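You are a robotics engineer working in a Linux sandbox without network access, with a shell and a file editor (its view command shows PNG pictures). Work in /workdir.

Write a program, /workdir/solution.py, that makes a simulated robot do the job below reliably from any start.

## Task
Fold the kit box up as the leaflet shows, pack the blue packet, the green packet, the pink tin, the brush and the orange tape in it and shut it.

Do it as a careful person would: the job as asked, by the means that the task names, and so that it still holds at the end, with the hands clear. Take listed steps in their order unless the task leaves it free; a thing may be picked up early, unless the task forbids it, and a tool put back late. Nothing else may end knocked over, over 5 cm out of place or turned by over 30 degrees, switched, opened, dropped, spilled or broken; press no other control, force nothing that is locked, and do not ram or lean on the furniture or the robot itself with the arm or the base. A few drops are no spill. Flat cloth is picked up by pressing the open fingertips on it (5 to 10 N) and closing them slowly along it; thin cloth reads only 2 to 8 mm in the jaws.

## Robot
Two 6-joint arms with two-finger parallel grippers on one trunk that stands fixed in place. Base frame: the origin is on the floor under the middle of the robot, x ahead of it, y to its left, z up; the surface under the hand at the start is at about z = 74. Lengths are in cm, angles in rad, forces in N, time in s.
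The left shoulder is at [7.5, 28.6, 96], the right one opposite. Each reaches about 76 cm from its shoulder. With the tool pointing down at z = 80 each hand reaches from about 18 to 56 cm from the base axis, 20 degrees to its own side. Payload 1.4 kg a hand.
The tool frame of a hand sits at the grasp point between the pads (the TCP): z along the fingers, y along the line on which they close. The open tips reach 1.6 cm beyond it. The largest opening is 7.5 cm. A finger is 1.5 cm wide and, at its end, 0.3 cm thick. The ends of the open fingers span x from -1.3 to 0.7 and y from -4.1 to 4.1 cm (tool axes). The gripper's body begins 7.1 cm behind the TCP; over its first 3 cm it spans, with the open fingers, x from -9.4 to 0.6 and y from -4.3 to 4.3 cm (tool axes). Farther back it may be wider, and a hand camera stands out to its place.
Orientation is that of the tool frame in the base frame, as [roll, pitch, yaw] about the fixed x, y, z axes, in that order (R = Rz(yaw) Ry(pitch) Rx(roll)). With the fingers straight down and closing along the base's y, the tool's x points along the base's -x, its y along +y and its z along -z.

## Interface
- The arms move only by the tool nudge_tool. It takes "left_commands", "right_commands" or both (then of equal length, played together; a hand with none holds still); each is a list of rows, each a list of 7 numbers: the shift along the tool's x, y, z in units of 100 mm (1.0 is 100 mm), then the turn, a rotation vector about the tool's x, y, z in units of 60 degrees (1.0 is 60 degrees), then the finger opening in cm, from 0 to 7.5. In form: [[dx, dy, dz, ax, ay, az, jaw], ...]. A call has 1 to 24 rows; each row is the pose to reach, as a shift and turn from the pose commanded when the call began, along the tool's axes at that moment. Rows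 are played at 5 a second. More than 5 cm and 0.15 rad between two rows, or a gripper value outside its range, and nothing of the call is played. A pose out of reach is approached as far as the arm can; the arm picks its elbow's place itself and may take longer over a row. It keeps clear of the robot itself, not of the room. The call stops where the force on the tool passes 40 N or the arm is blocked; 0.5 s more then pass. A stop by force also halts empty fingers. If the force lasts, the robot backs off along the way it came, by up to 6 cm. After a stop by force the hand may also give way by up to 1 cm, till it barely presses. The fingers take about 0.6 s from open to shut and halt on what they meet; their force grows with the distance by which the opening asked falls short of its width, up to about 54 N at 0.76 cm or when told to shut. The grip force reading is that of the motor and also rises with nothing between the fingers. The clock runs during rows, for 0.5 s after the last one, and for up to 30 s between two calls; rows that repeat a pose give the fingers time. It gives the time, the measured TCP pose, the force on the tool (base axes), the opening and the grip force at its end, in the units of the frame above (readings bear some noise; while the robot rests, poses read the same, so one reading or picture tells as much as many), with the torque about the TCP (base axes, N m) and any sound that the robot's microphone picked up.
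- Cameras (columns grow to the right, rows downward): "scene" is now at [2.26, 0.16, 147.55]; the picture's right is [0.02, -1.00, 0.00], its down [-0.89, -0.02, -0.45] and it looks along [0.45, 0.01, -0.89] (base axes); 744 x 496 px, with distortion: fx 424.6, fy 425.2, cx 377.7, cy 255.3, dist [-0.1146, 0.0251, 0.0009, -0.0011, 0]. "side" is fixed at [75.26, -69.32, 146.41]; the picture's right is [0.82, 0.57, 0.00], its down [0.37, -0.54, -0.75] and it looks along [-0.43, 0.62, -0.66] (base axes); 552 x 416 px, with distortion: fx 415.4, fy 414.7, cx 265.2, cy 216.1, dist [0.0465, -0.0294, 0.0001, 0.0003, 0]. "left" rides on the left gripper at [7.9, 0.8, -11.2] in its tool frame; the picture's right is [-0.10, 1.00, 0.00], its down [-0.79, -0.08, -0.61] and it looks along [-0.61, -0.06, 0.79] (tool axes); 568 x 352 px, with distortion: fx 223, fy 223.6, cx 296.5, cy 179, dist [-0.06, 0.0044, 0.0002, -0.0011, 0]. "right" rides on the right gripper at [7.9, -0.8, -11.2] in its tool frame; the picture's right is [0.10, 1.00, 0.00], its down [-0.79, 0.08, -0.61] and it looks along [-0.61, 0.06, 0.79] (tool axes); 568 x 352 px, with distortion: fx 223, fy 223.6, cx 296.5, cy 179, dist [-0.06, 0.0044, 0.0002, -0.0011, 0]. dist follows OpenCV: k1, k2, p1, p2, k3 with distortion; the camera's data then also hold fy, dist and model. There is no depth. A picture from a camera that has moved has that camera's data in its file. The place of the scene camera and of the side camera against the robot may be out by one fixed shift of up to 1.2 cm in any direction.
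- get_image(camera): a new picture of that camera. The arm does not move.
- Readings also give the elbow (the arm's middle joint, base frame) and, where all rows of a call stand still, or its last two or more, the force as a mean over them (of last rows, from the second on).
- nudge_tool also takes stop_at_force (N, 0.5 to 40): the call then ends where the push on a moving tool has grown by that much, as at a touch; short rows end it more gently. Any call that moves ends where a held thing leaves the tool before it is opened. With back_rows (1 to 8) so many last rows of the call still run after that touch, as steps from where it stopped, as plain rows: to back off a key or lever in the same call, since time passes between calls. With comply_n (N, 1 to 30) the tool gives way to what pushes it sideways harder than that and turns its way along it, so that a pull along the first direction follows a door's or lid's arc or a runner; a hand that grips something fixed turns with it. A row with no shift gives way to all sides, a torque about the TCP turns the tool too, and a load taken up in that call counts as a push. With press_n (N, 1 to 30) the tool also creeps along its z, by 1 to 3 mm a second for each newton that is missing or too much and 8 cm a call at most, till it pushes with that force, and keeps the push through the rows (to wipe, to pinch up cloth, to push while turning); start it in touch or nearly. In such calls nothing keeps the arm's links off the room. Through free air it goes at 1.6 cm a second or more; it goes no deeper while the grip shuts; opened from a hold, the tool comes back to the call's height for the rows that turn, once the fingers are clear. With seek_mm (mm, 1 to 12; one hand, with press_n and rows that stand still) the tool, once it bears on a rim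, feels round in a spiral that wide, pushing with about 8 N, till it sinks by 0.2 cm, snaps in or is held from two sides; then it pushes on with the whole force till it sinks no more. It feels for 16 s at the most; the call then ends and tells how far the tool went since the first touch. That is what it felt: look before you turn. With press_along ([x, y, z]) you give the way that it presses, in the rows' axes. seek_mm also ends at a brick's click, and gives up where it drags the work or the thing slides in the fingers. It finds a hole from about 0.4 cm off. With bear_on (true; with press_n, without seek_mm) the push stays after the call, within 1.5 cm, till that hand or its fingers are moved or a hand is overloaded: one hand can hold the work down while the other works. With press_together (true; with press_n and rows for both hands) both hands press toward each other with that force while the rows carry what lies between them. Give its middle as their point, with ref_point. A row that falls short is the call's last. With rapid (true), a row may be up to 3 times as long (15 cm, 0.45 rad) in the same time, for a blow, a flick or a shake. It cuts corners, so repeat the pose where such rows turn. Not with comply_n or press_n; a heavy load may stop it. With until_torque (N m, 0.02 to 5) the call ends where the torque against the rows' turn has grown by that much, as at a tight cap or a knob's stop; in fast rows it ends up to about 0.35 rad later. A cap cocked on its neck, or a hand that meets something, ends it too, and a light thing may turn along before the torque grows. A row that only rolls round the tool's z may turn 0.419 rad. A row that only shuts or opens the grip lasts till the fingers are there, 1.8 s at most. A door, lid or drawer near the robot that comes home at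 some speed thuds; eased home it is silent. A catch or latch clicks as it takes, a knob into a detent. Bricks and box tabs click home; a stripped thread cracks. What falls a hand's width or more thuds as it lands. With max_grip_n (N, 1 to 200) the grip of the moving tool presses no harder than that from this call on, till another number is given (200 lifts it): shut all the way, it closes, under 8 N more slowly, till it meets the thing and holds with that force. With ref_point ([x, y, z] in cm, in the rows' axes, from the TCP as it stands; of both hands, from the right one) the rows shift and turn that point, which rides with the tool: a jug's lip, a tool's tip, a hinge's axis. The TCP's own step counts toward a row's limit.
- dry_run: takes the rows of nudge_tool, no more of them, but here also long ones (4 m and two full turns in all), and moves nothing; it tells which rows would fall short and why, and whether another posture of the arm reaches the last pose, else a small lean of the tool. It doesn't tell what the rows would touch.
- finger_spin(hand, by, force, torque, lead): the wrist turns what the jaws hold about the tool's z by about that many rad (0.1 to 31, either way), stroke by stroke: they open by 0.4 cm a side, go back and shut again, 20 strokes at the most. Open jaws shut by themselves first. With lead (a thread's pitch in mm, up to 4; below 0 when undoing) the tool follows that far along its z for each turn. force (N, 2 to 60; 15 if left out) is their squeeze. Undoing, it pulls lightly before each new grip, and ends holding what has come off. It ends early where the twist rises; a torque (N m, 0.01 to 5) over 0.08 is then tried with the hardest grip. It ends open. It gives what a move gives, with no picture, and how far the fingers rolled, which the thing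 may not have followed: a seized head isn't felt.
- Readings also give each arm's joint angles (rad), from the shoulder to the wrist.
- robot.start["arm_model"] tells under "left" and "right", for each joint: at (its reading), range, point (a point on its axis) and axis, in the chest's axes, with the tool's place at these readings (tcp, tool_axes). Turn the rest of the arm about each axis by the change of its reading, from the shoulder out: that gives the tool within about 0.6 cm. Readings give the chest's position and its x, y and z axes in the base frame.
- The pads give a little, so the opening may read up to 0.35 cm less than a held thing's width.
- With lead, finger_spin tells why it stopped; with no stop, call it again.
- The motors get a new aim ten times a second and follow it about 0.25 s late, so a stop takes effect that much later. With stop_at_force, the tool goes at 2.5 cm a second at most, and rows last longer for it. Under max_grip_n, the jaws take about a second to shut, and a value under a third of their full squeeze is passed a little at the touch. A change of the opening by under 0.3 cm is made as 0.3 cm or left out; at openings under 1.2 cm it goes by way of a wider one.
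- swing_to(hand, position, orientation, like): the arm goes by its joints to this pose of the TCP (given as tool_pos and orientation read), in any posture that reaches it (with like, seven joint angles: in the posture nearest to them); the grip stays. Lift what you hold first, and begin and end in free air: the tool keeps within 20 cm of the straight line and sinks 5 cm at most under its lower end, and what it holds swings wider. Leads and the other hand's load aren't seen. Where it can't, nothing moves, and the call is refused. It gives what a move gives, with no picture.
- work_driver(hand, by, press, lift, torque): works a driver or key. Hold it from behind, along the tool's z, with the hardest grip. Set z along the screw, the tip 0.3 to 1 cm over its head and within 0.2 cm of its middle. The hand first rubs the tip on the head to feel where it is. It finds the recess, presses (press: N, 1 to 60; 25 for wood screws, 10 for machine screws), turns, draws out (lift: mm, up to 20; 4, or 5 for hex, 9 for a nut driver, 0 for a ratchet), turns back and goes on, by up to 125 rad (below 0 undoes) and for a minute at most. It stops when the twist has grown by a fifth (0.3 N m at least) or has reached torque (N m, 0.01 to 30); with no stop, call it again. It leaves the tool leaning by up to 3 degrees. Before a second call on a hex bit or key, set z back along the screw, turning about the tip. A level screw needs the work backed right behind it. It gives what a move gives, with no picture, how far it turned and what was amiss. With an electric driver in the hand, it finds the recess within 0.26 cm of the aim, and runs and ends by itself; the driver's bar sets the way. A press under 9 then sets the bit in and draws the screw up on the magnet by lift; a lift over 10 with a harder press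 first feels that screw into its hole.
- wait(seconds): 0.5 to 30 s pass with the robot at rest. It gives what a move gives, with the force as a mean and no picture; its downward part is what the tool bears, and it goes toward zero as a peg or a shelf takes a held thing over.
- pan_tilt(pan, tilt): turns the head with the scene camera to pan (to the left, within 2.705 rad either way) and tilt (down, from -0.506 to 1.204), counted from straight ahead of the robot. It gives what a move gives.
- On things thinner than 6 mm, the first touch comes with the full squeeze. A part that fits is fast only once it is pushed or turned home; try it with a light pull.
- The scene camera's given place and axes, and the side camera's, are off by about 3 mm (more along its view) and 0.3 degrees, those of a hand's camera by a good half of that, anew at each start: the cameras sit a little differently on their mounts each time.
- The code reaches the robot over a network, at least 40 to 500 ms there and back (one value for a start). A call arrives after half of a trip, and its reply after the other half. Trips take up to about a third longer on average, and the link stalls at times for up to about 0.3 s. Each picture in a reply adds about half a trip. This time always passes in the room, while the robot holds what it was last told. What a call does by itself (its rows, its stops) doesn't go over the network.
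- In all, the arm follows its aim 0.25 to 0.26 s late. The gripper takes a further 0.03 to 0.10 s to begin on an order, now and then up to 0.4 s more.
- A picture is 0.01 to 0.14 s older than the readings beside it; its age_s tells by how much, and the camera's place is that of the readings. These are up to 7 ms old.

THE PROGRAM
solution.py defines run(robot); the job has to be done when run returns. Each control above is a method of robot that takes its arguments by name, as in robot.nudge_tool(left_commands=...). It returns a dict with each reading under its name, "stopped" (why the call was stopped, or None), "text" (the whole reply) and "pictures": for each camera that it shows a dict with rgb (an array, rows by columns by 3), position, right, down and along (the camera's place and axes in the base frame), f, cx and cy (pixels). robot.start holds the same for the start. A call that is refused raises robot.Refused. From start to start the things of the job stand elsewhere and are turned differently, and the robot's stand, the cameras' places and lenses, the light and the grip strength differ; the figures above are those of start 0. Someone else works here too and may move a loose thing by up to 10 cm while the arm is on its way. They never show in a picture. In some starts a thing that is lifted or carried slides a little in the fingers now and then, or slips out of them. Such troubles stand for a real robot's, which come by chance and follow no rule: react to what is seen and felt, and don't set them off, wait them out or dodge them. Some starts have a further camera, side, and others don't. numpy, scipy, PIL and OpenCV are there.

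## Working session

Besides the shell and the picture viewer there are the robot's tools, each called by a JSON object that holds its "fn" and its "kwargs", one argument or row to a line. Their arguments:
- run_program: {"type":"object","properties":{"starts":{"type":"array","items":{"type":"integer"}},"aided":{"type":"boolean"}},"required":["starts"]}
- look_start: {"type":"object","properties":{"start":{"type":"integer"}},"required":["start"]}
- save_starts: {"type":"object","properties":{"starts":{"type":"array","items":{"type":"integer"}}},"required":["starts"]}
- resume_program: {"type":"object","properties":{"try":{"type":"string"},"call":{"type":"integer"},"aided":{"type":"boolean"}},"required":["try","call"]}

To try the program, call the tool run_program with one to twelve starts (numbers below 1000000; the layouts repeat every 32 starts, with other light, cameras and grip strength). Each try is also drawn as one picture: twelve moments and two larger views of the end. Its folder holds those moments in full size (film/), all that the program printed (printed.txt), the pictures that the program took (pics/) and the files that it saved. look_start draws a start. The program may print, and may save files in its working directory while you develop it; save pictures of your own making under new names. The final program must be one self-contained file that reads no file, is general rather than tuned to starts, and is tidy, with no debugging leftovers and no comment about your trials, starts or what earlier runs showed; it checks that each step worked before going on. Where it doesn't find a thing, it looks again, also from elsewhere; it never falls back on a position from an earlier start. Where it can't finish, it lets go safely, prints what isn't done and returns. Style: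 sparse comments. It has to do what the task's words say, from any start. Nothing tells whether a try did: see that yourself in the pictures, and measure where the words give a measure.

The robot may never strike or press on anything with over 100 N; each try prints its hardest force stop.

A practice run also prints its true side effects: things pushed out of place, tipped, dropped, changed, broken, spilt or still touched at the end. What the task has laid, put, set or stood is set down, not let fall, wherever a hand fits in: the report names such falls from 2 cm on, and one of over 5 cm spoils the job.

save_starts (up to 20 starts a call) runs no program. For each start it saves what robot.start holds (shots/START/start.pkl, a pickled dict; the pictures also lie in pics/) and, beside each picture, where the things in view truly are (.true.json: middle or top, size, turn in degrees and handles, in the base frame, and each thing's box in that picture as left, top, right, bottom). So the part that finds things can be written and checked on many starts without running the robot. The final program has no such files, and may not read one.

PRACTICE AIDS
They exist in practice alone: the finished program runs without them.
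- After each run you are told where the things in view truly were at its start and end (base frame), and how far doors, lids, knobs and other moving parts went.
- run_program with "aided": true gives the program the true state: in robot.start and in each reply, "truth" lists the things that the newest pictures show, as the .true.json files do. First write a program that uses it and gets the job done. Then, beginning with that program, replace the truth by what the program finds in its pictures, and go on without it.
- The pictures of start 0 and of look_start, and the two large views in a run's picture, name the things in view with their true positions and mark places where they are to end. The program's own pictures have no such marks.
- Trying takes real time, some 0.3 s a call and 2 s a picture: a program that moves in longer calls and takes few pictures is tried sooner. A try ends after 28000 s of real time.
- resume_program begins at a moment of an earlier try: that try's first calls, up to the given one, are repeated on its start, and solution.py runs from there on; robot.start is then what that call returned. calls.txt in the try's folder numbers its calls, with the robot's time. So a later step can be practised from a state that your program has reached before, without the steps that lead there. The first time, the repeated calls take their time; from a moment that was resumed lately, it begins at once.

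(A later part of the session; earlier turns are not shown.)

```bash
cd /workdir; cat src/d_box.py src/d_view.py src/d_room.py
```

```text
# ---------------------------------------------------------------- the box

# Box frame: u across, v from the front wall toward the lid, z up from the table.
CARD = .3


def sprung(angle):
    """Where a crease comes to rest after it was folded so far."""
    return .6 * (angle - 20)


def both_sides(half):
    return half + [(-u, v) for u, v in half[::-1]]


def panel_table():
    """name: parent, middle of the crease, outward direction, outline; all as the blank lies flat."""
    table = {
        'base': (None, (0, 0), (0, 1), both_sides([(10.15, -9.15), (10.15, 9.15)])),
        'front': ('base', (0, -9.15), (0, -1), both_sides([(10.2, -14.2), (10.2, -9.15)])),
        'top': ('front', (0, -14.2), (0, -1), both_sides([(9.85, -14.9), (9.85, -14.2)])),
        'inner': ('top', (0, -14.9), (0, -1), both_sides([(9.55, -19.82), (9.85, -14.9)])),
        'back': ('base', (0, 9.15), (0, 1), both_sides([(10.2, 9.15), (10.2, 14.2)])),
        'lid': ('back', (0, 14.2), (0, 1), both_sides([(9.7, 14.2), (9.7, 31.55)])),
        'flap': ('lid', (0, 31.55), (0, 1), both_sides([(9.4, 31.55), (8.15, 35.92)]))}
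    ear = [(10.5, 8.8), (15.05, 8.8), (15.05, 12.8), (13.9, 14.7), (10.5, 14.7)]
    wing = [(9.7, 15.), (11.6, 16.05), (13.1, 18.), (14.05, 19.6), (14.05, 29.5), (9.7, 31.05)]
    for s, tag in ((1, '+'), (-1, '-')):
        def mirrored(points, t=1):
            return [(s * u, t * v) for u, v in points][::s * t]
        table['side' + tag] = 'base', (10.15 * s, 0), (s, 0), mirrored([(10.15, -8.8), (15.2, -8.8), (15.2, 8.8), (10.15, 8.8)])
        table['front ear' + tag] = 'side' + tag, (12.8 * s, -8.8), (0, -1), mirrored(ear, -1)
        table['back ear' + tag] = 'side' + tag, (12.8 * s, 8.8), (0, 1), mirrored(ear)
        table['wing' + tag] = 'lid', (9.7 * s, 24.5), (s, 0), mirrored(wing)
    return table


class Panel:
    def __init__(self, parent, crease, out, outline):
        self.parent, self.crease, self.out = parent, vec(*crease, CARD / 2), vec(*out, 0)
        self.axis = cross(self.out, EZ)
        self.corners = np.array([(u, v, CARD / 2) for u, v in outline])
        self.length = ((self.corners - self.crease) @ self.out).max()
        self.rim = np.vstack([np.linspace(a, b, int(norm(b - a) / 1.2) + 1, endpoint=False)
                              for a, b in zip(self.corners, np.roll(self.corners, -1, 0))])


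PANELS = {name: Panel(*row) for name, row in panel_table().items()}


def panel_frames(angle):
    """For each panel the motion (R, t) that takes it from lying flat to its place in the box frame."""
    frames = {'base': (np.eye(3), np.zeros(3))}
    for name, panel in PANELS.items():
        if panel.parent:
            Q, (R, t) = rotv(along(angle[name] * DEG, panel.axis)), frames[panel.parent]
            frames[name] = R @ Q, t + turned(R, panel.crease - Q @ panel.crease)
    return frames


def placement(pose):
    return rotv(EZ * pose[2]), vec(pose[0], pose[1], TABLE)


def family(name):
    return [name] + [n for child, panel in PANELS.items() if panel.parent == name for n in family(child)]


class Box:
    def __init__(self, pose):
        self.pose = np.array(pose, float)
        self.angle = dict.fromkeys(PANELS, 0.)

    def angles(self):
        return np.array([list(self.angle.values())])

    def rims(self, skip=(), **angles):
        """Points on the panels' outlines, in the box frame."""
        frames = panel_frames({**self.angle, **angles})
        return np.vstack([PANELS[n].rim[:0 if n in skip else None] @ R.T + t for n, (R, t) in frames.items()])

    def raised(self, skip=(), **angles):
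        points = self.rims(skip, **angles)
        return points[points[:, 2] > 1.2]

    def world(self, points, pose=None):
        R, t = placement(self.pose if pose is None else pose)
        return points @ R.T + t

    def local(self, points):
        R, t = placement(self.pose)
        return (points - t) @ R


# ---------------------------------------------------------------- pictures

CAMERAS = ('scene', 'left', 'right')
TONES = np.array([(0, 0), (.17, -.27), (-.24, -.15)])    # grey, card, table, as log(red / green), log(blue / green)
SHROUD = np.vstack([BALLS + vec(0, 0, 0, .9, 0)] + [[0, .3 * s, 0, 2.1, .5 * s] for s in (1, -1)] + [[-4.4, 0, -8.6, 4.2, 0]])


def smooth(image, width):
    return cv2.GaussianBlur(np.asarray(image, np.float32), (0, 0), width)


def pick(image, pixels):
    """The picture's values at an array of pixels; nil outside it."""
    flat = np.zeros((-(-pixels[..., 0].size // 2048) * 2048 or 2048, 2), np.float32)
    flat[:pixels[..., 0].size] = pixels.reshape(-1, 2)
    values = cv2.remap(image, flat.reshape(-1, 2048, 2), None, cv2.INTER_LINEAR).reshape(len(flat), -1)
    return values[:pixels[..., 0].size].reshape(pixels.shape[:-1] + image.shape[2:])


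def search(score, crowd, jitter, random, rounds=7):
    """The parameters with the highest score, bred from a first crowd of guesses."""
    for k in range(rounds):
        scores = score(crowd)
        elite = crowd[np.argsort(-scores)[:12]]
        crowd = np.vstack([elite[:3], np.repeat(elite, 10, 0) + jitter * .65 ** k * random.normal(size=(10 * len(elite), len(elite[0])))])
    return elite[0], scores.max()


class View:
    """A picture as maps of brightness and of likeness to card and table, and where its camera was."""

    def __init__(self, camera, picture, arms, tally, error):
        self.camera, self.arm, self.dist = camera, arms.get(camera), np.array(picture['dist'], float)
        self.K = np.array([[picture['f'], 0, picture['cx']], [0, picture['fy'], picture['cy']], [0, 0, 1]])
        R = Rotation.from_matrix(np.c_[picture['right'], picture['down'], picture['along']]).as_matrix()
        p, Q = self.arm.fk(self.arm.q)[:2] if self.arm else (np.zeros(3), np.eye(3))
        self.mount = Q.T @ R, Q.T @ (picture['position'] - p)
        self.q = self.arm and self.arm.true_q() - self.arm.offset
        self.place(error)

        logs = np.log(smooth(picture['rgb'], .7) + 4)
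        tone, light = logs[..., ::2] - logs[..., 1:2], logs.mean(2)
        tally += np.histogram2d(*tone[::3, ::3][light[::3, ::3] > 3].T, 160, [(-.8, .8)] * 2)[0]
        density, shifts = np.log(smooth(tally / tally.sum(), 2) + 2e-5), np.array(grid(*[np.arange(-.25, .25, .005)] * 2)).T
        cast = shifts[pick(density, (shifts[:, None] + TONES)[..., ::-1] * 100 + 79.5).sum(1).argmax()]
        self.tone = (tone - cast).astype(np.float32)
        card, table = np.moveaxis(self.tone @ np.linalg.inv(TONES[1:]), -1, 0)
        grey = smooth(card + table, 1) < .5
        odd = smooth(np.maximum.reduce([-card, -table, card + table - 1.2]), 1) > .7
        self.robot = cv2.dilate((self.shrouded(arms.values(), light.shape) & grey).astype(np.uint8), np.ones((3, 3))) > 0
        clear = cv2.erode((~self.robot & ~odd).astype(np.uint8), np.ones((3, 3)), borderValue=0)
        self.maps = np.dstack([card.clip(0, 1), table.clip(0, 1), light, clear]).astype(np.float32)

    def place(self, error):
        """Set the camera's pose, given the errors of the arm's six joints and of the mount."""
        p, R, P, A = self.arm.fk(self.q + error[:6]) if self.arm else (np.zeros(3), np.eye(3), 0, np.zeros((6, 3)))
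        self.R, self.C = R @ rotv(error[9:]) @ self.mount[0], p + R @ (self.mount[1] + error[6:9])
        self.twists = np.c_[np.r_[cross(A, self.C - P).T, A.T], np.kron(np.eye(2), R)]

    def pixels(self, points):
        x, y, z = np.moveaxis((points - self.C) @ self.R, -1, 0)
        x, y, (k1, k2, p1, p2, k3) = x / z.clip(.5), y / z.clip(.5), self.dist
        r = np.minimum(x * x + y * y, 3.5)
        g = 1 + r * (k1 + r * (k2 + r * k3)) + 9 * (z < 1)
        bent = np.stack([x * g + 2 * p1 * x * y + p2 * (r + 2 * x * x), y * g + p1 * (r + 2 * y * y) + 2 * p2 * x * y], -1)
        return bent * self.K[[0, 1], [0, 1]] + self.K[:2, 2]

    def shrouded(self, arms, shape):
        """The pixels that may show the robot."""
        balls = [np.linspace((11, -35, 87, 6.5), (11, 35, 87, 6.5), 19)]
        for arm in arms:
            tip, R = arm.pose()
            balls.append(np.c_[on_hand(SHROUD, tip, R, arm.width), SHROUD[:, 3]])
            joints = np.vstack([tip + R @ vec(-4.4, 0, -18), posture(arm.side, tip, R)[2], vec(6, 30 * arm.side, 96)])
            if arm is not self.arm:
                balls.append(np.pad(np.linspace(joints[:-1], joints[1:], 5).reshape(-1, 3), ((0, 0), (0, 1)), constant_values=7.))
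        balls = np.vstack(balls)
        middle, radius = (balls[:, :3] - self.C) @ self.R, balls[:, 3]
        spare = np.sqrt(np.maximum(dot(middle, middle) - radius ** 2, 0))
        row, column = grid(range(2, shape[0], 4), range(2, shape[1], 4))
        rays = unit(np.c_[cv2.undistortPoints(np.c_[column, row][:, None], self.K, self.dist)[:, 0], np.ones(len(row))])
        hit = ((rays @ middle.T > spare) & (spare > 2)).any(1).reshape(len(range(2, shape[0], 4)), -1)
        return cv2.resize(hit.astype(np.uint8), shape[::-1]) > 0

    def likeness(self, points, kind):
        """From -1 to 1, how much these points look like card (0) or table (1); nil where they are hidden."""
        values = pick(self.maps, self.pixels(points))
        return (2 * values[..., kind] - 1) * values[..., 3]


def outline_samples():
    """Points on the panels' edges: panel, place, outward direction, whether it is a crease."""
    rows = []
    for i, (name, panel) in enumerate(PANELS.items()):
        hinged = [p for n, p in PANELS.items() if p.parent and name in (n, p.parent)]
        for a, b in zip(panel.corners, np.roll(panel.corners, -1, 0)):
            for share in np.linspace(0, 1, 2 * int(norm(b - a) / .75) + 1)[1::2]:
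                p = a + (b - a) * share
                if not (name == 'inner' and p[1] < -19.8 and 3.6 < abs(p[0]) < 7.8):
                    rows.append((i, p, cross(unit(b - a), EZ), any(abs((p - h.crease) @ h.out) < .01 and np.ptp((h.corners - p) @ h.axis)
                                                                   >= 2 * abs(((h.corners - p) @ h.axis)).max() - np.ptp(h.corners @ h.axis)
                                                                   for h in hinged)))
    return [np.array(column) for column in zip(*rows)]


NAMES = list(PANELS)
OWNER, SPOT, OUTWARD, HINGED = outline_samples()
KIN = np.array([[other in family(name) for other in NAMES] for name in NAMES])
FENCES = np.array([np.resize([np.r_[n[:2], -n @ a] for a, b in zip(p.corners, np.roll(p.corners, -1, 0))
                              for n in [cross(unit(b - a), EZ)]], (6, 3)).T for p in PANELS.values()], np.float32)


def stacked_frames(pose, angles):
    """All panels' motions into the base frame, for an array of sets of angles."""
    frames, (Q, s) = panel_frames(dict(zip(NAMES, angles.T))), placement(pose)
    R = np.stack([np.broadcast_to(R, (len(angles), 3, 3)) for R, t in frames.values()], 1)
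    t = np.stack([np.broadcast_to(t, (len(angles), 3)) for R, t in frames.values()], 1)
    return Q @ R, t @ Q.T + s


def first_hit(R, t, origin, points):
    """At what share of the way to each point its ray first meets a panel; infinite if it meets none."""
    start = ((origin - t)[..., None, :] @ R).astype(np.float32)
    ray = (points - origin)[:, None].astype(np.float32) @ R.astype(np.float32)
    share = (CARD / 2 - start[..., 2]) / (ray[..., 2] + 1e-9)
    where = start + share[..., None] * ray
    where[..., 2] = 1
    return np.where(((where @ FENCES).max(-1) < 0) & (share > 0), share, np.inf).min(1)


class Outline:
    """The box's edges as a view would show them, for an array of sets of angles."""

    def __init__(self, view, pose, angles, chosen=slice(None)):
        frames, hinged = stacked_frames(pose, angles), HINGED[chosen]
        R, t = (a[:, OWNER[chosen]] for a in frames)
        point, out, face = turned(R, SPOT[chosen]) + t, turned(R, OUTWARD[chosen]), R[..., 2]
        face = along(-np.sign(dot(face, point - view.C)) * np.where((dot(out, point - view.C) < 0) & ~hinged, -1, 1), face)
        self.view, self.point = view, point + CARD / 2 * face
        ray = self.point - view.C
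        across = cross(unit(ray), cross(out, face))
        self.normal = along(np.sign(dot(across, out + face)), unit(across + 1e-9))
        self.scale = np.maximum(ray @ view.R[:, 2], .5 * norm(ray)) / view.K[0, 0]
        hit = first_hit(*frames, view.C, self.point + along(.32 + self.scale, self.normal))
        self.free, self.hinged = np.isinf(hit), hinged
        self.weight = ((hit - 1) * norm(ray) > -.7) * np.minimum(1, 1.3 * norm(across)) * (self.free | ~hinged | (abs(face[..., 2]) > .95))

    def evidence(self, reach):
        """For each edge point and each offset of up to so many pixels: log odds of the edge lying there."""
        first = self.view.pixels(self.point)
        step = self.view.pixels(self.point + along(self.scale, self.normal)) - first
        profile = pick(self.view.maps, first[..., None, :] + np.arange(-reach - 3., reach + 4)[:, None] * step[..., None, :])

        def at(kind, *offsets):
            return np.mean([profile[..., 3 + k:2 * reach + 4 + k, kind] for k in offsets], 0)

        inside, outside = at(0, -3, -2, -1), at(0, 1, 2, 3)
        contour = 3.5 * (inside - outside) - 1.3
        contrast = np.maximum(abs(at(2, -1, -2) - at(2, 1, 2)), 1.5 * (np.minimum(at(2, -3), at(2, 1, 2)) - at(2, -1)))
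        groove = np.minimum(at(2, -3), at(2, 3)) - at(2, 0)
        within = np.where(self.hinged[:, None], groove.clip(0, .12) * 8 - .15, 1.8 * np.tanh(4 * contrast) - .4)
        within -= 2 * (np.minimum(inside, at(0, 2, 3)) < .4)
        return np.where(self.free[..., None], contour, within).clip(-1.5) * at(3, -3, 0, 3) ** 4 * self.weight[..., None]

    def support(self, reach):
        return (self.evidence(reach) - .4 * np.linspace(-1, 1, 2 * reach + 1) ** 2 * self.weight[..., None]).max(-1).sum(-1)

    def offsets(self, reach):
        """How far out each edge is seen, in cm, and how clearly."""
        evidence = self.evidence(reach)[0]
        i = (evidence - .7 * np.linspace(-1, 1, 2 * reach + 1) ** 2).argmax(1).clip(1, 2 * reach - 1)
        a, b, c = (evidence[np.arange(len(i)), i + k] for k in (-1, 0, 1))
        return (i - reach + np.clip((a - c) / np.minimum(2 * (a - 2 * b + c), -1e-6), -.7, .7)) * self.scale[0], b

# ---------------------------------------------------------------- the table and what is on it

# length, width, height of the coloured part, tone
ITEMS = {'blue packet': (8., 4.5, 1.8, (-.3, .45)), 'green packet': (6.5, 4., 1.8, (-.26, -1.)), 'pink tin': (4.6, 4.6, .5, (.6, .3)),
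         'brush': (8., 3., 1.8, (.12, -.2)), 'orange tape': (5., 5., 1.8, (.52, -.6))}
CELL, LEVEL = .25, TABLE + .9
CHART = np.stack(np.meshgrid(np.arange(10, 112, CELL), np.arange(-76, 76, CELL), 0., indexing='ij'), -1)[:, :, 0]
SHEET, SLOPE = (42.5, 31.5), 75 * DEG                    # the leaflet on its stand


def disc(radius):
    return cv2.getStructuringElement(cv2.MORPH_ELLIPSE, (2 * int(radius / CELL) + 1,) * 2)


def opened(chart, radius):
    return cv2.morphologyEx(np.float32(chart), cv2.MORPH_OPEN, disc(radius))


def closed(chart, radius):
    return cv2.morphologyEx(np.float32(chart), cv2.MORPH_CLOSE, disc(radius))


def on_sheet(across, up):
    return along(across, EY) + along(up, vec(np.cos(SLOPE), 0, np.sin(SLOPE)))


def placed(points, poses):
    return points @ np.swapaxes(spin(EZ, poses[..., 2]), -1, -2) + (poses * vec(1, 1, 0) + TABLE * EZ)[..., None, :]


def charted(view, points):
    """The cells of the chart, as pixels, in front of which a view shows the points."""
    shadow = view.C + along((view.C[2] - LEVEL) / np.maximum(view.C[2] - points[..., 2], 1), points - view.C)
    return (shadow - CHART[0, 0])[..., 1::-1] / CELL


def girth(name, grow=0.):
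    """Points round an item's foot."""
    length, width = ITEMS[name][:2]
    round_ = along(np.cos(np.arange(24) * np.pi / 12), EX) + along(np.sin(np.arange(24) * np.pi / 12), EY)
    return (round_ if length == width else round_ / abs(round_).max(1)[:, None]) * (vec(length, width, 0) / 2 + grow)


class Room:
    """The table's edges, the leaflet's pose and those of the items, as last seen."""

    def __init__(self):
        self.near, self.far, self.right, self.left = -99., 199., -199., 199.
        self.leaflet, self.items, self.handled, self.stowed = None, {}, set(), set()
        self.bare = np.zeros(CHART.shape[:2], np.uint8)

    def survey(self, view, random):
        self.bare |= opened(view.likeness(CHART + TABLE * EZ, 1) > .3, 1.) > 0
        count, labels, stats = cv2.connectedComponentsWithStats(self.bare)[:3]
        top = CHART[(stats[:, 4] > 1500)[labels] & (labels > 0)]
        if len(top) < 8000:
            return False
        (self.near, self.right, _), (self.far, self.left, _) = np.percentile(top, (.05, 99.95), axis=0)

        w, (across, up) = SHEET[0] / 2, grid(np.linspace(-1, 1, 15), (.4, 1.2, 3, 7, 12, 18))
        edge, rise = grid((-1, 1), np.arange(1, 14))
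        paper = np.vstack([on_sheet(across * (w - .5), up), on_sheet(edge * (w - 1.3), rise)])
        around = np.vstack([on_sheet(across * w, 0) - along(up / 4 + .3, EX), on_sheet(edge * (w + .7), rise)])

        def score(poses):
            seen = view.likeness(placed(paper, poses), 1)
            beside = view.likeness(placed(around, poses), 1)
            return beside.clip(-.3).sum(1) - np.maximum(seen, 3 * seen).sum(1) - 999 * (poses[:, 0] > self.far - 10)

        crowd = random.uniform((self.near + 20, self.right + w, -.4), (self.far - 10, self.left - w, .4), (1500, 3))
        pose, best = search(score, crowd, vec(1.5, 2, .06), random, 9)
        self.best = best
        if best > 150:
            self.leaflet = pose
        return self.leaflet is not None

    def evidence(self, view, box):
        """For each item a chart of what speaks for it (1) and against it (-1)."""
        pixels = view.pixels(CHART + LEVEL * EZ)
        tone, light, free = pick(view.tone, pixels), pick(view.maps, pixels)[..., 2], pick(np.float32(~view.robot), pixels) > .9

        def behind(shapes):
            mask = np.zeros(light.shape, np.uint8)
            for corners in shapes:
                cv2.fillConvexPoly(mask, cv2.convexHull(np.round(charted(view, corners)).astype(np.int32)), 1)
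            return cv2.dilate(mask, disc(.4)) > 0

        R, t = stacked_frames(box.pose, box.angles())
        panels = [panel.corners @ R.T + t for panel, R, t in zip(PANELS.values(), R[0], t[0])]
        free &= ~behind([np.maximum(corners, (0, -999, TABLE + 2.5)) for corners in panels if corners[:, 2].max() > TABLE + 3])
        x, y = CHART[..., 0], CHART[..., 1]
        around = behind([placed(on_sheet(*grid(vec(-.5, .5) * SHEET[0], (0, SHEET[1]))), self.leaflet)])
        around |= (x < self.near - 4) | (x > self.far) | (y < self.right) | (y > self.left)
        tones = np.vstack([[item[3] for item in ITEMS.values()], TONES * vec(1, 1.2, 1)[:, None]])
        off = dict(zip([*ITEMS, 'grey', 'card', 'table'], norm(tone - tones[:, None, None].astype(np.float32))))
        grey, brush = off.pop('grey'), off.pop('brush')
        signs = {name: np.clip((np.min([v for n, v in off.items() if n != name], 0) - off[name]) / .15, -1, 1) for name in off}
        coloured = np.max([signs[name] for name in ITEMS if name in signs], 0) > 0
        bare = free & (off['table'] < .15)
        dark = np.median(light[bare]) - light if bare.any() else 0 * light
        ground = opened(light, .4)
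        sunken = (closed(ground, 1.8) - ground) * ('brush' in self.handled)
        signs = {name: signs[name] * np.clip((grey - .08) / .12, 0, 1) for name in ITEMS if name in signs}
        signs = {name: np.maximum(sign, 2 * closed(sign > .1, 2.2) - 1) for name, sign in signs.items()}
        signs['brush'] = np.where(behind(panels), (sunken - .2) / .1, np.minimum((off['table'] - .19) / .07, (dark - .1) / .1)).clip(-1, 1)
        signs['brush'][(closed(coloured, 1.) > 0) | (x < self.near) | ('brush' in self.stowed) & ~behind(panels[:1])] = -1
        return {name: smooth(np.where(around, -1, sign) * free, 1.) for name, sign in signs.items()}

    def spot(self, view, box, random):
        """The poses of the items that a view shows well enough, on the table or on the card."""
        found = {}; self.misfit = {}; self.maps = self.evidence(view, box)
        for name, signs in self.maps.items():
            height = ITEMS[name][2]
            points = np.array([[girth(name, grow) + z * EZ for z in (1.8 - height, 1.8)] for grow in (-1, -.45, .45, .9)])

            def marks(poses):
                seen = pick(signs, charted(view, placed(points.reshape(-1, 3), poses))).reshape(-1, *points.shape[:-1]).min(2)
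                return seen[:, :2].mean((1, 2)), -seen[:, 2:].mean((1, 2))

            peaks, crowd = smooth(signs, 4) - smooth(signs, 12) / 2, []
            for k in range(4):
                i, j = np.unravel_index(peaks.argmax(), peaks.shape)
                crowd.append(CHART[i, j] + random.normal(size=(60, 3)) * vec(.8, .8, 3))
                peaks[max(i - 16, 0):i + 16, max(j - 16, 0):j + 16] = -9
            pose = search(lambda poses: np.average(marks(poses), 0, (3, 2)), np.vstack(crowd), vec(.5, .5, .15), random, 8)[0]
            self.misfit[name] = np.ravel(marks(pose[None])), pose
            inside, outside = marks(pose[None])
            if inside > .12 and outside > .35 and inside + outside > 1.05:
                found[name] = pose
        return found

    def gap(self, balls):
        """The gap between covered arms and the leaflet or the wall beside the table."""
        gaps = self.left - 2 - balls[..., 1]
        if self.leaflet is not None:
            R, t = placement(self.leaflet)
            x, y, z = np.moveaxis((balls - t) @ R, -1, 0)
            beyond = np.stack([z * np.cos(SLOPE) - x * np.sin(SLOPE), abs(y) - SHEET[0] / 2, z - SHEET[1]], -1)
            gaps = np.minimum(gaps, norm(beyond.clip(0)) + np.minimum(beyond.max(-1), 0))
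        return (gaps - RADII).min(-1) - .5

    def footing(self, tip, R, jaw, force):
        """How well the table bears fingertips that press down, or feel their way along it."""
        inside = tip[..., 0] - self.near - 1.5 - abs(R[..., 0, 1]) * jaw / 2
        return np.where((force[..., 2] < -2.5) & (tip[..., 2] < TABLE + 2.5), 2 * inside, 9).min(-1)

    def rim_gap(self, points):
        """How far points are inside the table's edges and in front of the leaflet."""
        R, t = placement(self.leaflet)
        (x, y), (ahead, aside) = points.T[:2], ((points - t) @ R).T[:2]
        return np.minimum.reduce([x - self.near, self.left - y, y - self.right, np.maximum(-ahead, abs(aside) - SHEET[0] / 2)])

    def top(self, name, pose):
        return placed(np.vstack([girth(name), 0 * EZ]) + 1.8 * EZ, pose)

    def loose(self, skip=()):
        return np.vstack([self.top(name, pose) for name, pose in self.items.items() if name not in skip] + [np.zeros((0, 3))])

    def poise(self, rims, pose, contents):
        """How much nearer to the table's edge the box could safely lie."""
        return min(rims[:, 0].mean() - 6, pose[0] - (9 if contents else 6)) - self.near

    def fit(self, rims, contents):
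        """How much room the box has to spare, on the table and among the things."""
        low, loose = rims[rims[:, 2] < TABLE + 2.5][::2, :2], self.loose(contents)[:, :2]
        berth = .8 + np.clip(5 - (loose[:, 0] - self.near), 0, 4)
        return min(self.rim_gap(np.maximum(rims, (self.near + 9, -999, 0))).min() - 1.5, (norm(low[:, None] - loose) - berth).min(initial=9))
```

```bash
cd /workdir; cat src/e_rig.py src/f_eyes.py
```

```text
# ---------------------------------------------------------------- moving

def badness(margins):
    return np.exp(-margins.clip(-20)).sum(1) + 25 * (margins.min(1) < 0)


class Plan:
    """The alternative of a stroke that a hand is to play."""

    def __init__(self, arm, stroke, i, score, margin):
        self.arm, self.hand, self.stroke = arm, arm.name, stroke.only([i])
        self.keys, self.index, self.score, self.margin = stroke.keys(i), stroke.index[i], score, margin

    def balls(self):
        return self.stroke.balls(self.arm.side)[0]


class Rig:
    """Both arms: playing waypoints, choosing among strokes and travelling clear of things."""

    def __init__(self, robot):
        self.robot = robot
        self.arms = {hand: Arm(hand, robot.start) for hand in HANDS}
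        self.room, self.box = Room(), None
        self.random = np.random.default_rng(0)
        self.clicked, self.last, self.failures, self.cramped = False, None, [], False

    def note(self, reply):
        for arm in self.arms.values():
            arm.read(reply)
        self.clicked |= 'click' in reply['text']
        return reply

    def play(self, arm, aims, jaws, hold=1, may_slip=0, **options):
        rows = []
        for aim, last, jaw in zip(aims, [arm.cmd] + aims, jaws):
            (p0, R0), (p1, R1) = arm.fk(last)[:2], arm.fk(aim)[:2]
            n = int(max(norm(p1 - p0) / 4.5, norm(logr(R0.T @ R1)) / .135)) + 1
            rows += [(last + (aim - last) * i / n, float(np.clip(jaw, 0, 7.5))) for i in range(1, n + 1)]
        rows += rows[-1:] * hold
        for i in range(0, len(rows), 24):
            (p0, R0), commands = arm.aim, []
            for arm.cmd, arm.jaw in rows[i:i + 24]:
                p, R = arm.aim = arm.fk(arm.cmd)[:2]
                commands.append([*(R0.T @ (p - p0) / 10), *(logr(R0.T @ R) / (60 * DEG)), arm.jaw])
            reply = self.note(self.robot.nudge_tool(**{arm.name + '_commands': commands}, **options))
            slip = re.search(r'row (\d+).*left the tool', reply['stopped'] or '')
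            if slip and may_slip:
                other, rest = self.arms[OTHER[arm.name]], rows[min(i + int(slip[1]), len(rows) - 1):]
                holding = other.cmd
                for each in self.arms.values():
                    each.cmd, each.aim = each.q, each.fk(each.q)[:2]
                self.play(other, [holding], [other.jaw], 0)
                return self.play(arm, *map(list, zip(*rest)), 0, may_slip - 1, **options)
            if reply['stopped']:
                for each in self.arms.values():
                    each.lose_track(each.q)
                raise Trouble(f"the {arm.name} arm {reply['stopped']}")
            short = re.search(r'out of reach[^:]*: row (\d+)', reply['text'])
            if short:
                arm.lose_track(rows[i + int(short[1]) - 1][0])
                raise Trouble(f'the {arm.name} arm fell short')

    def move(self, arm, keys, step=2., **options):
        """Go through waypoints in straight lines."""
        theta, (p0, R0), push0, jaw0 = arm.way, arm.planned(), arm.force, arm.jaw
        track, jaws = [], []
        for p, R, jaw, force, moment in keys:
            push, turn = np.r_[force, moment], logr(R0.T @ R)
            n = int(max(norm(p - p0) / step, norm(turn) / min(.11, step * .06), norm(force - push0[:3]) / 4)) + 1
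            for t in np.arange(1, n + 1) / n:
                Rt = R0 @ rotv(turn * t)
                theta = arm.ik(p0 + (p - p0) * t - Rt @ TIP, Rt, theta)[0]
                track.append((theta, push0 + (push - push0) * t))
                jaws.append(jaw0 + (jaw - jaw0) * t if jaw > 0 else 0.)
            p0, R0, push0, jaw0 = p, R, push, jaw
        self.play(arm, arm.commands(track), jaws, **options)

    def settle(self, arm, waypoint, bias, limit):
        """Go to a waypoint against an unknown load; gives how far beyond it the arm had to aim."""
        for again in range(4):
            self.move(arm, [key(waypoint[0] + bias, *waypoint[1:])], step=1.)
            better = np.clip(bias + waypoint[0] - arm.pose()[0], -limit, limit)
            if norm(better - bias) < .25:
                break
            bias = better
        return bias

    def touch(self, arm, tip, R, jaw):
        """Feel for the table and lift just clear of it; gives how much higher than expected it was met."""
        for level in (.4, 0, -.4, -.8, -1.2):
            self.move(arm, [key(tip + level * EZ, R, jaw)], step=.25)
            met = arm.pose()[0]
            if met[2] > tip[2] + level + .3 or arm.felt()[2] < -7:
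                break
        self.move(arm, [key(met + .35 * EZ, R, jaw)])
        return met[2] - tip[2]

    def grip(self, arm, jaw, force=200, hold=2):
        self.play(arm, [arm.cmd], [jaw], hold=hold, max_grip_n=force)
        return arm.width

    def obstacles(self, skip=()):
        points = [self.box.world(self.box.raised(skip))] if self.box else []
        return np.vstack(points + [self.room.loose(skip)])

    def shunned(self, hand, stroke):
        """What it costs each alternative to resemble one that has failed."""
        return sum(4 * np.exp(-norm(stroke.tip[:, 0] - f.keys[0][0]) / 4 - norm(norm(stroke.R[:, 0] - f.keys[0][1])) / .4)
                   for f in self.failures if f.hand == hand)

    def choose(self, stroke, points=None, others=None, hands=HANDS, paired=False):
        """The best alternative of a stroke, by its margins to the arm's limits and to things."""
        best = None
        for hand in hands:
            arm, s = self.arms[hand], stroke
            tip, R, twist = strained(s.tip, s.R, s.force)
            q, spare = posture(arm.side, s.tip, s.R)[:2]
            jump = abs(np.diff(q, axis=1)).max((1, 2), initial=0)
            M = np.c_[np.minimum(spare, posture(arm.side, tip, R)[1]).min(1) - 1, (.22 - twist.max(1)) * 40, (1.3 - jump) * 6,
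                      2 * floor_gap(s.tip, s.R, s.jaw).min(1), self.room.footing(s.tip, s.R, s.jaw, s.force)]
            cost = s.cost + self.shunned(hand, s)
            rank = badness(M) + cost
            order = np.argsort(rank)
            for first in range(0, len(order), 250):
                keep = order[first:first + 250]
                if best and rank[keep[0]] > min(best.score, 30):
                    break
                part = s.only(keep)
                balls = part.balls(arm.side)
                planned = balls[:, :s.tip.shape[1]]
                margins = [M[keep], 2 * plate_gap(balls).min(1) - .4, self.room.gap(planned).min(1),
                           planned[..., len(BALLS):, 2].min((1, 2)) - TABLE - 5]
                if points is not None:
                    margins.append(2 * hand_gap(part.tip, part.R, part.jaw, points).min(1))
                if paired:
                    margins.append(np.min([arm_gap(balls[:, k], other) for k, other in enumerate(others[:s.tip.shape[1]])], 0) - 2.5)
                elif others is not None:
                    margins.append(arm_gap(balls, others).min(1) - 3)
                margins = np.column_stack(margins)
                score = badness(margins) + cost[keep]
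                i = score.argmin()
                if best is None or score[i] < best.score:
                    best = Plan(arm, part, i, score[i], margins[i].min())
                    best.margins = margins[i]
        return best

    def clearances(self, arm, q, jaw, points, carried):
        tip, R = tip_pose(arm.side, q)
        forearm = posture(arm.side, tip, R)[2]
        balls = covering(tip, R, jaw, forearm)
        low = np.minimum(floor_gap(tip, R, jaw), tip[..., 2] - abs(R[..., 2, 1]) * jaw / 2 - TABLE)
        gaps = [plate_gap(balls) + 1, self.room.gap(balls), arm_gap(balls, self.arms[OTHER[arm.name]].balls()) - 2,
                low - 1 - carried, hand_gap(tip - carried * EZ, R, jaw, points), hand_gap(tip, R, jaw, points),
                np.maximum(norm(forearm[..., :2] - vec(2, 0)) - 12, 10 - forearm[..., 0]).min(-1)]
        return np.stack(gaps, -1)

    def travel(self, arm, goal, carried=0., speed=.13):
        """Go by the joints to a waypoint, round whatever is in the way."""
        if abs(arm.q - arm.cmd).max() > .08:
            self.regain(arm)
        tip, R, jaw = goal[:3]
        start, end = arm.way, arm.ik(tip - R @ TIP, R, posture(arm.side, tip, R)[0])[0]
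        wide, points = max(jaw, arm.width), self.obstacles()
        ends = self.clearances(arm, np.array([start, end]), wide, points, carried)

        def samples(route):
            legs = [np.linspace(a, b, int(abs(b - a).max() / speed) + 2)[1:] for a, b in zip(route, route[1:])]
            return np.vstack(legs)

        def lifted(q, by):
            return q - by * vec(0, 1, 0, -.5, 0, 0)

        best = None
        for attempt in range(120):
            if attempt < 4:
                by = .12 * attempt
                route = [start, lifted(start, by), lifted(end, by), end] if by else [start, end]
            else:
                noise = self.random.normal(size=(2, 6)) * vec(.2, .2, .2, .3, .3, .3) * min(2., attempt / 30)
                share = self.random.uniform(0, .4, 2)
                vias = np.array([start + (end - start) * share[0], end + (start - end) * share[1]])
                route = [start, *np.clip(lifted(vias, self.random.uniform(0, .45)) + noise, LOW + .1, HIGH - .1), end]
            q = samples(route)
            need = np.minimum.reduce([np.full((len(q), 1), 2.) + 0 * ends[0]] +
                                     [e - .2 + 3 * abs(q - at).max(1)[:, None] for e, at in zip(ends, (start, end))])
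            slack = (self.clearances(arm, q, wide, points, carried) - need).min()
            if best is None or slack > best[0]:
                best = slack, q
            if slack > 0:
                break
        if best[0] < -1.2:
            raise Cramped(f'no free way for the {arm.name} arm')
        self.play(arm, arm.commands([(q, np.zeros(6)) for q in best[1]]), [jaw] * len(best[1]))

    def park(self, arm, others=None):
        """Draw an arm back, clear of where the other one is and is going."""
        turn, reach = grid((-10, 5, 20, 35, 50), (21, 26))
        out = along(np.cos(turn * DEG), EX) + along(arm.side * np.sin(turn * DEG), EY)
        stroke = Stroke([key(vec(6, 30 * arm.side, 97) + along(reach, out), frame(.2 * out - EZ, -out), arm.jaw)],
                        cost=abs(turn - 35) / 50 + reach / 100)
        there = self.arms[OTHER[arm.name]].balls()
        plan = self.choose(stroke, others=there if others is None else np.vstack([there, others]), hands=[arm.name])
        if norm(arm.planned()[0] - plan.keys[0][0]) > 1:
            self.travel(arm, plan.keys[0])

    def begin(self, plan):
        self.park(self.arms[OTHER[plan.hand]], plan.balls())
        self.last = plan
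        self.travel(plan.arm, plan.keys[0])

    def regain(self, arm):
        """Command the pose where the arm is, so that the commanded pose is known again."""
        q, (p, R) = arm.q.copy(), arm.fk(arm.q)[:2]
        self.note(self.robot.swing_to(hand=arm.name, position=list(p), like=list(np.insert(q, 2, 0)),
                                      orientation=list(Rotation.from_matrix(R).as_euler('xyz'))))
        arm.lose_track(q)
        arm.lost = False

    def withdraw(self, arm):
        """Let go, back away from the work and take up the thread after a stop."""
        for attempt in range(3):
            try:
                tip, R = arm.pose()
                jaw = 7.5 if arm.width > .5 else 3.
                if tip[2] < TABLE + 20 and attempt < 2:
                    self.move(arm, [key(tip, R, arm.jaw)])
                    self.grip(arm, jaw)
                    back, up, inward = grid((0, 2, 4.5), (0, 3, 6), (0, 3, 6))
                    away = tip - along(back, R[:, 2])
                    end = away + along(up, EZ) + along(inward, unit((vec(6, 30 * arm.side, 0) - tip) * vec(1, 1, 0)))
                    stroke = Stroke([key(away, R, jaw), key(end, R, jaw)], cost=9 - back - .7 * up + .2 * inward)
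                    self.move(arm, self.choose(stroke, others=self.arms[OTHER[arm.name]].balls(), hands=[arm.name]).keys)
                if arm.lost:
                    self.regain(arm)
                return
            except (Trouble, self.robot.Refused):
                continue


# ---------------------------------------------------------------- watching the box

MOUNT = np.r_[[.13] * 3, [.17 * DEG] * 3]
UNKNOWN = np.r_[[DEG] * 6, [.6] * 3, [.3 * DEG] * 3, [2 * DEG] * 6, MOUNT, [2 * DEG] * 6, MOUNT]
UNSTEADY = np.r_[vec(.1, .1, .1, .3, .3, .3) * DEG, MOUNT / 6]
GROUPS = [['side+'], ['side-'], ['front', 'top', 'inner'], ['back', 'lid'], ['wing+'], ['wing-'], ['flap']] + [[n] for n in NAMES if 'ear' in n]
FIXED = .1                                               # the doubt, in degrees, about a crease that cannot move


def least(name):
    return -50 if 'ear' in name else -10 if name in ('back', 'lid') else -2


class Eyes(Rig):
    """Keeps the box's pose and angles, and the errors of the cameras and joints, fitted to the pictures."""

    def __init__(self, robot):
        super().__init__(robot)
        self.tally = {camera: np.zeros((160, 160)) for camera in CAMERAS}
        self.error, self.spread = np.zeros(36), np.diag(UNKNOWN ** 2)
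        self.doubt, self.pressed = dict.fromkeys(PANELS, FIXED), set()

    def view(self, camera, reply=None):
        reply = reply or self.robot.get_image(camera=camera)
        picture, self.clicked = reply['pictures'][camera], self.clicked or 'click' in reply.get('text', '')
        return View(camera, picture, self.arms, self.tally[camera], self.error.reshape(3, 12)[CAMERAS.index(camera)])

    def expect(self, name, angle, doubt=15.):
        self.box.angle[name], self.doubt[name] = angle, doubt

    def probes(self, view):
        """Points that should look like card (1) or not (-1), on the panels whose angles are sure."""
        sure = ~KIN[[self.doubt[name] > (3 if name in ('back', 'lid') else 8) for name in NAMES]].any(0)
        outline = Outline(view, self.box.pose, self.box.angles(), np.flatnonzero(sure[OWNER])[::2])
        point, normal, free = outline.point[0], outline.normal[0], outline.free[0]
        points = [point[~free][::2]] + [point[free] + k * normal[free] for k in (-.3, -1.2, .3, 1.2)]
        return np.vstack(points), np.repeat((.6, 1, 1, -1, -1), [len(p) for p in points])

    def locate(self, views, shift):
        """Search for the box's pose within about so many cm; gives how well the best one fits."""
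        probes = [(view, self.box.local(points), signs) for view in views for points, signs in [self.probes(view)]]
        spread, old = shift * vec(1, 1, .04), self.box.pose

        def score(poses):
            return sum(view.likeness(placed(points, poses), 0) @ signs for view, points, signs in probes) - dot(*[(poses - old) / spread] * 2)

        crowd = old + spread * self.random.normal(size=(int(150 * shift), 3))
        self.box.pose, best = search(score, np.vstack([old, crowd]), spread * .8 / shift ** .5, self.random)
        return best

    def align(self, view):
        """A first guess of the errors of a hand that is not calibrated yet."""
        (points, signs), own = self.probes(view), np.repeat(CAMERAS, 12) == view.camera
        root = np.linalg.cholesky(self.spread[own][:, own])

        def score(draws):
            twist = draws @ (view.twists @ root).T
            return view.likeness((points - view.C - twist[:, None, :3]) @ rotv(twist[:, 3:]) + view.C, 0) @ signs - dot(draws, draws) / 2

        return own * np.tile(root @ search(score, self.random.normal(size=(600, 12)), .5, self.random, 8)[0], 3)

    def scan(self, views, group, expected):
        """Try other angles for a group of creases; gives how far that changed them."""
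        index, doubt = [NAMES.index(name) for name in group], np.array([self.doubt[name] for name in group])
        old, chosen = self.box.angles(), np.flatnonzero(KIN[index[0]][OWNER])[::2]
        low, high = least(group[0]), 112

        def score(values):
            angles = np.repeat(old, len(values), 0)
            angles[:, index] = values
            far = dot(*[(values - expected[index]) / np.maximum(doubt, 4)] * 2)
            return (sum(Outline(view, self.box.pose, angles, chosen).support(2 if view.arm else 1) for view in views)
                    - 4 * np.log(1 + far / 2) - 99 * ((values < low) | (values > high)).any(1))

        if len(group) == 1:
            crowd, rounds = np.arange(low, high, 3.)[:, None], 1
        else:
            draws = self.random.normal(size=(300 if doubt.max() > 5 else 60, len(group)))
            draws[::2] *= 2.5
            crowd, rounds = np.clip(expected[index] + np.maximum(doubt, 3) * draws, low, high), 3
        best = search(score, np.vstack([old[0, index], crowd]), 3., self.random, rounds)[0]
        self.box.angle.update(zip(group, best))
        return abs(best - old[0, index]).max()

    def refine(self, views, angles, guess):
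        """Fit everything to the edges; also gives the share of the box's contour that is seen where it should be."""
        n, noise = len(NAMES), np.zeros(12 * len(views))
        x, mean = np.r_[self.box.pose, guess, self.box.angles()[0], noise], np.r_[self.box.pose, self.error, angles, noise]
        doubt = np.maximum(list(self.doubt.values()), np.minimum(abs(self.box.angles()[0] - angles), 10))
        known = np.diag(np.r_[.7, .7, .03, UNKNOWN, doubt, np.tile(UNSTEADY, len(views))] ** -2.)
        known[3:39, 3:39] = np.linalg.inv(self.spread)
        for reach in (5, 4, 3, 2):
            angles, rows = x[None, 39:39 + n], []
            R, t = (a[0] for a in stacked_frames(x[:3], angles))
            axes, creases = turned(R, [p.axis for p in PANELS.values()]), turned(R, [p.crease for p in PANELS.values()]) + t
            for k, view in enumerate(views):
                lasting, passing = 3 + 12 * CAMERAS.index(view.camera) + np.arange(12), 39 + n + 12 * k + np.arange(12)
                view.place(x[lasting] + x[passing])
                outline = Outline(view, x[:3], angles)
                (offset, clarity), point, normal = outline.offsets(reach + 2 * bool(view.arm)), outline.point[0], outline.normal[0]
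                J, contour = np.zeros((len(point), len(x))), outline.free[0] & ~HINGED
                J[:, :3] = np.c_[normal[:, :2], cross(point - vec(*x[:2], 0), normal)[:, 2]]
                J[:, lasting] = J[:, passing] = -np.c_[normal, cross(point - view.C, normal)] @ view.twists
                J[:, 40:39 + n] = (dot(cross(axes, point[:, None] - creases), normal[:, None]) * KIN.T[OWNER])[:, 1:] * DEG
                sigma = np.hypot(outline.scale[0], np.where(contour, .06, .13))
                rows.append((J / sigma[:, None], offset / sigma, clarity, contour))
            J, offset, clarity, contour = (np.concatenate(a) for a in zip(*rows))
            step = np.zeros(len(x))
            for width in np.maximum(reach / vec(1.5, 2.5, 3.5), 1.2):
                weight = .4 * np.clip(clarity, 0, 1.5) * (clarity > .15) / (1 + ((offset - J @ step) / width) ** 2) ** 2
                total = known + J.T @ (J * weight[:, None])
                step = np.linalg.solve(total, J.T @ (weight * offset) - known @ (x - mean))
            x = x + step
        seen = contour & (abs(clarity) > .3)
        return x, np.linalg.inv(total), ((clarity > .3) & (abs(offset - J @ step) < 2))[seen].sum() / (seen.sum() + 5)

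    def fit(self, views, shift, learn=False):
        """Update the box, and if wanted the errors, from pictures; gives whether they agree with the result."""
        pose, angles, guess = self.box.pose, self.box.angles()[0], self.error
        self.locate(views[:1] if learn else views, shift)
        for view in views[1:] if learn else ():
            guess = guess + self.align(view)
        free = [name for name in NAMES if self.doubt[name] > FIXED]
        for again in range(3):
            groups = [[name for name in group if name in free] for group in GROUPS]
            change = max([self.scan(views, group, angles) for group in groups if group], default=0)
            if again and change < 7:
                break
            x, spread, self.share = self.refine(views, angles, guess)
            self.box.pose = x[:3]
            self.box.angle.update({name: x[39 + NAMES.index(name)] for name in free})
        if self.share < .6:
            self.box.pose, self.box.angle = pose, dict(zip(NAMES, angles))
            return False
        for name in free:
            i = 39 + NAMES.index(name)
            self.expect(name, np.clip(x[i], least(name), 115), spread[i, i] ** .5 + FIXED)
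        if learn:
            self.error, self.spread = x[3:39], spread[3:39, 3:39]
            for arm, error in zip(self.arms.values(), self.error.reshape(3, 12)[1:, :6]):
                arm.way, arm.offset = arm.way + error - arm.offset, error
        return True

    def glance(self, hand=None, shift=1.5, learn=False):
        """Look with the head and a hand; gives whether the box was made out."""
        self.doubt = {name: np.hypot(doubt, 1.5 * (doubt > FIXED)) for name, doubt in self.doubt.items()}
        self.views = [self.view(camera) for camera in ('scene', hand) if camera]
        if not (self.fit(self.views, shift, learn) or self.fit(self.views, 7, learn)):
            return False
        self.room.items.update(self.room.spot(self.views[0], self.box, self.random))
        return True

    def look(self, hand=None, shift=1.5):
        if not self.glance(hand, shift):
            raise Trouble('the box is not seen where it should be')

    def viewpoint(self, arm, target, tilt=.3, roll=0.):
        """Take a hand to about the target, its camera looking outward from there."""
        shoulder = vec(6, 30 * arm.side, target[2])
        out, (back, up, share) = unit(target - shoulder), grid((0, 3, 6, 10, 15), (0, 3, 7), (1, .5))
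        R = rotv(cross(out, EZ) * tilt) @ spin(EZ, roll * share * arm.side) @ frame(-EZ, -out)
        stroke = Stroke([key(target - along(back, out) + along(up, EZ), R, 3.)], (back + up) / 4 - share)
        self.begin(self.choose(stroke, self.obstacles(), hands=[arm.name]))

    def stand_back(self):
        for arm in sorted(self.arms.values(), key=lambda arm: -arm.planned()[0][2]):
            self.park(arm)

    def review(self):
        """Look from wherever it takes to make out the box again."""
        self.stand_back()
        if self.glance(shift=6):
            return
        self.doubt = {name: 20. if doubt > FIXED else doubt for name, doubt in self.doubt.items()}
        for arm in self.arms.values():
            self.viewpoint(arm, vec(self.box.pose[0] - 6, self.box.pose[1] + 10 * arm.side, TABLE + 18))
            if self.glance(arm.name, 4):
                return

    def find_blank(self):
        self.room.survey(self.view('scene', self.robot.start), self.random)
        self.stand_back()
        for pan, tilt in ((0, 1.07), (0, .9), (.3, 1.07), (-.3, 1.07)):
            self.robot.pan_tilt(pan=pan, tilt=tilt)
            view, guesses = self.view('scene'), []
            for x, y, yaw in zip(*grid([43], (-12, 12), (0, np.pi))):
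                self.box = Box((x, y, yaw))
                guesses.append((self.locate([view], 9), tuple(self.box.pose)))
            self.box = Box(max(guesses)[1])
            if self.room.survey(view, self.random) and self.glance(learn=True):
                return
        raise Trouble('the blank and the leaflet are not found')

    def calibrate(self):
        """Both hands look at the flat blank from several sides, which shows the errors of their joints."""
        for arm in self.arms.values():
            good = 0
            for x, y, z, tilt, roll in ((-4, 16, 16, .2, 0), (-6, 13, 12, .3, 1.1), (6, 14, 14, .6, -.9), (-8, 18, 10, 0, -.5),
                                        (-10, -3, 12, .3, .6), (-2, 3, 11, .5, -.4), (-8, 8, 18, .1, .3), (0, 10, 15, .3, -.2)):
                if good < 6:
                    self.viewpoint(arm, self.box.world(8 * EY) + vec(x, y * arm.side, z), tilt, roll)
                    good += self.glance(arm.name, learn=True)
            if good < 3:
                raise Trouble(f'the {arm.name} camera does not make out the blank')
```

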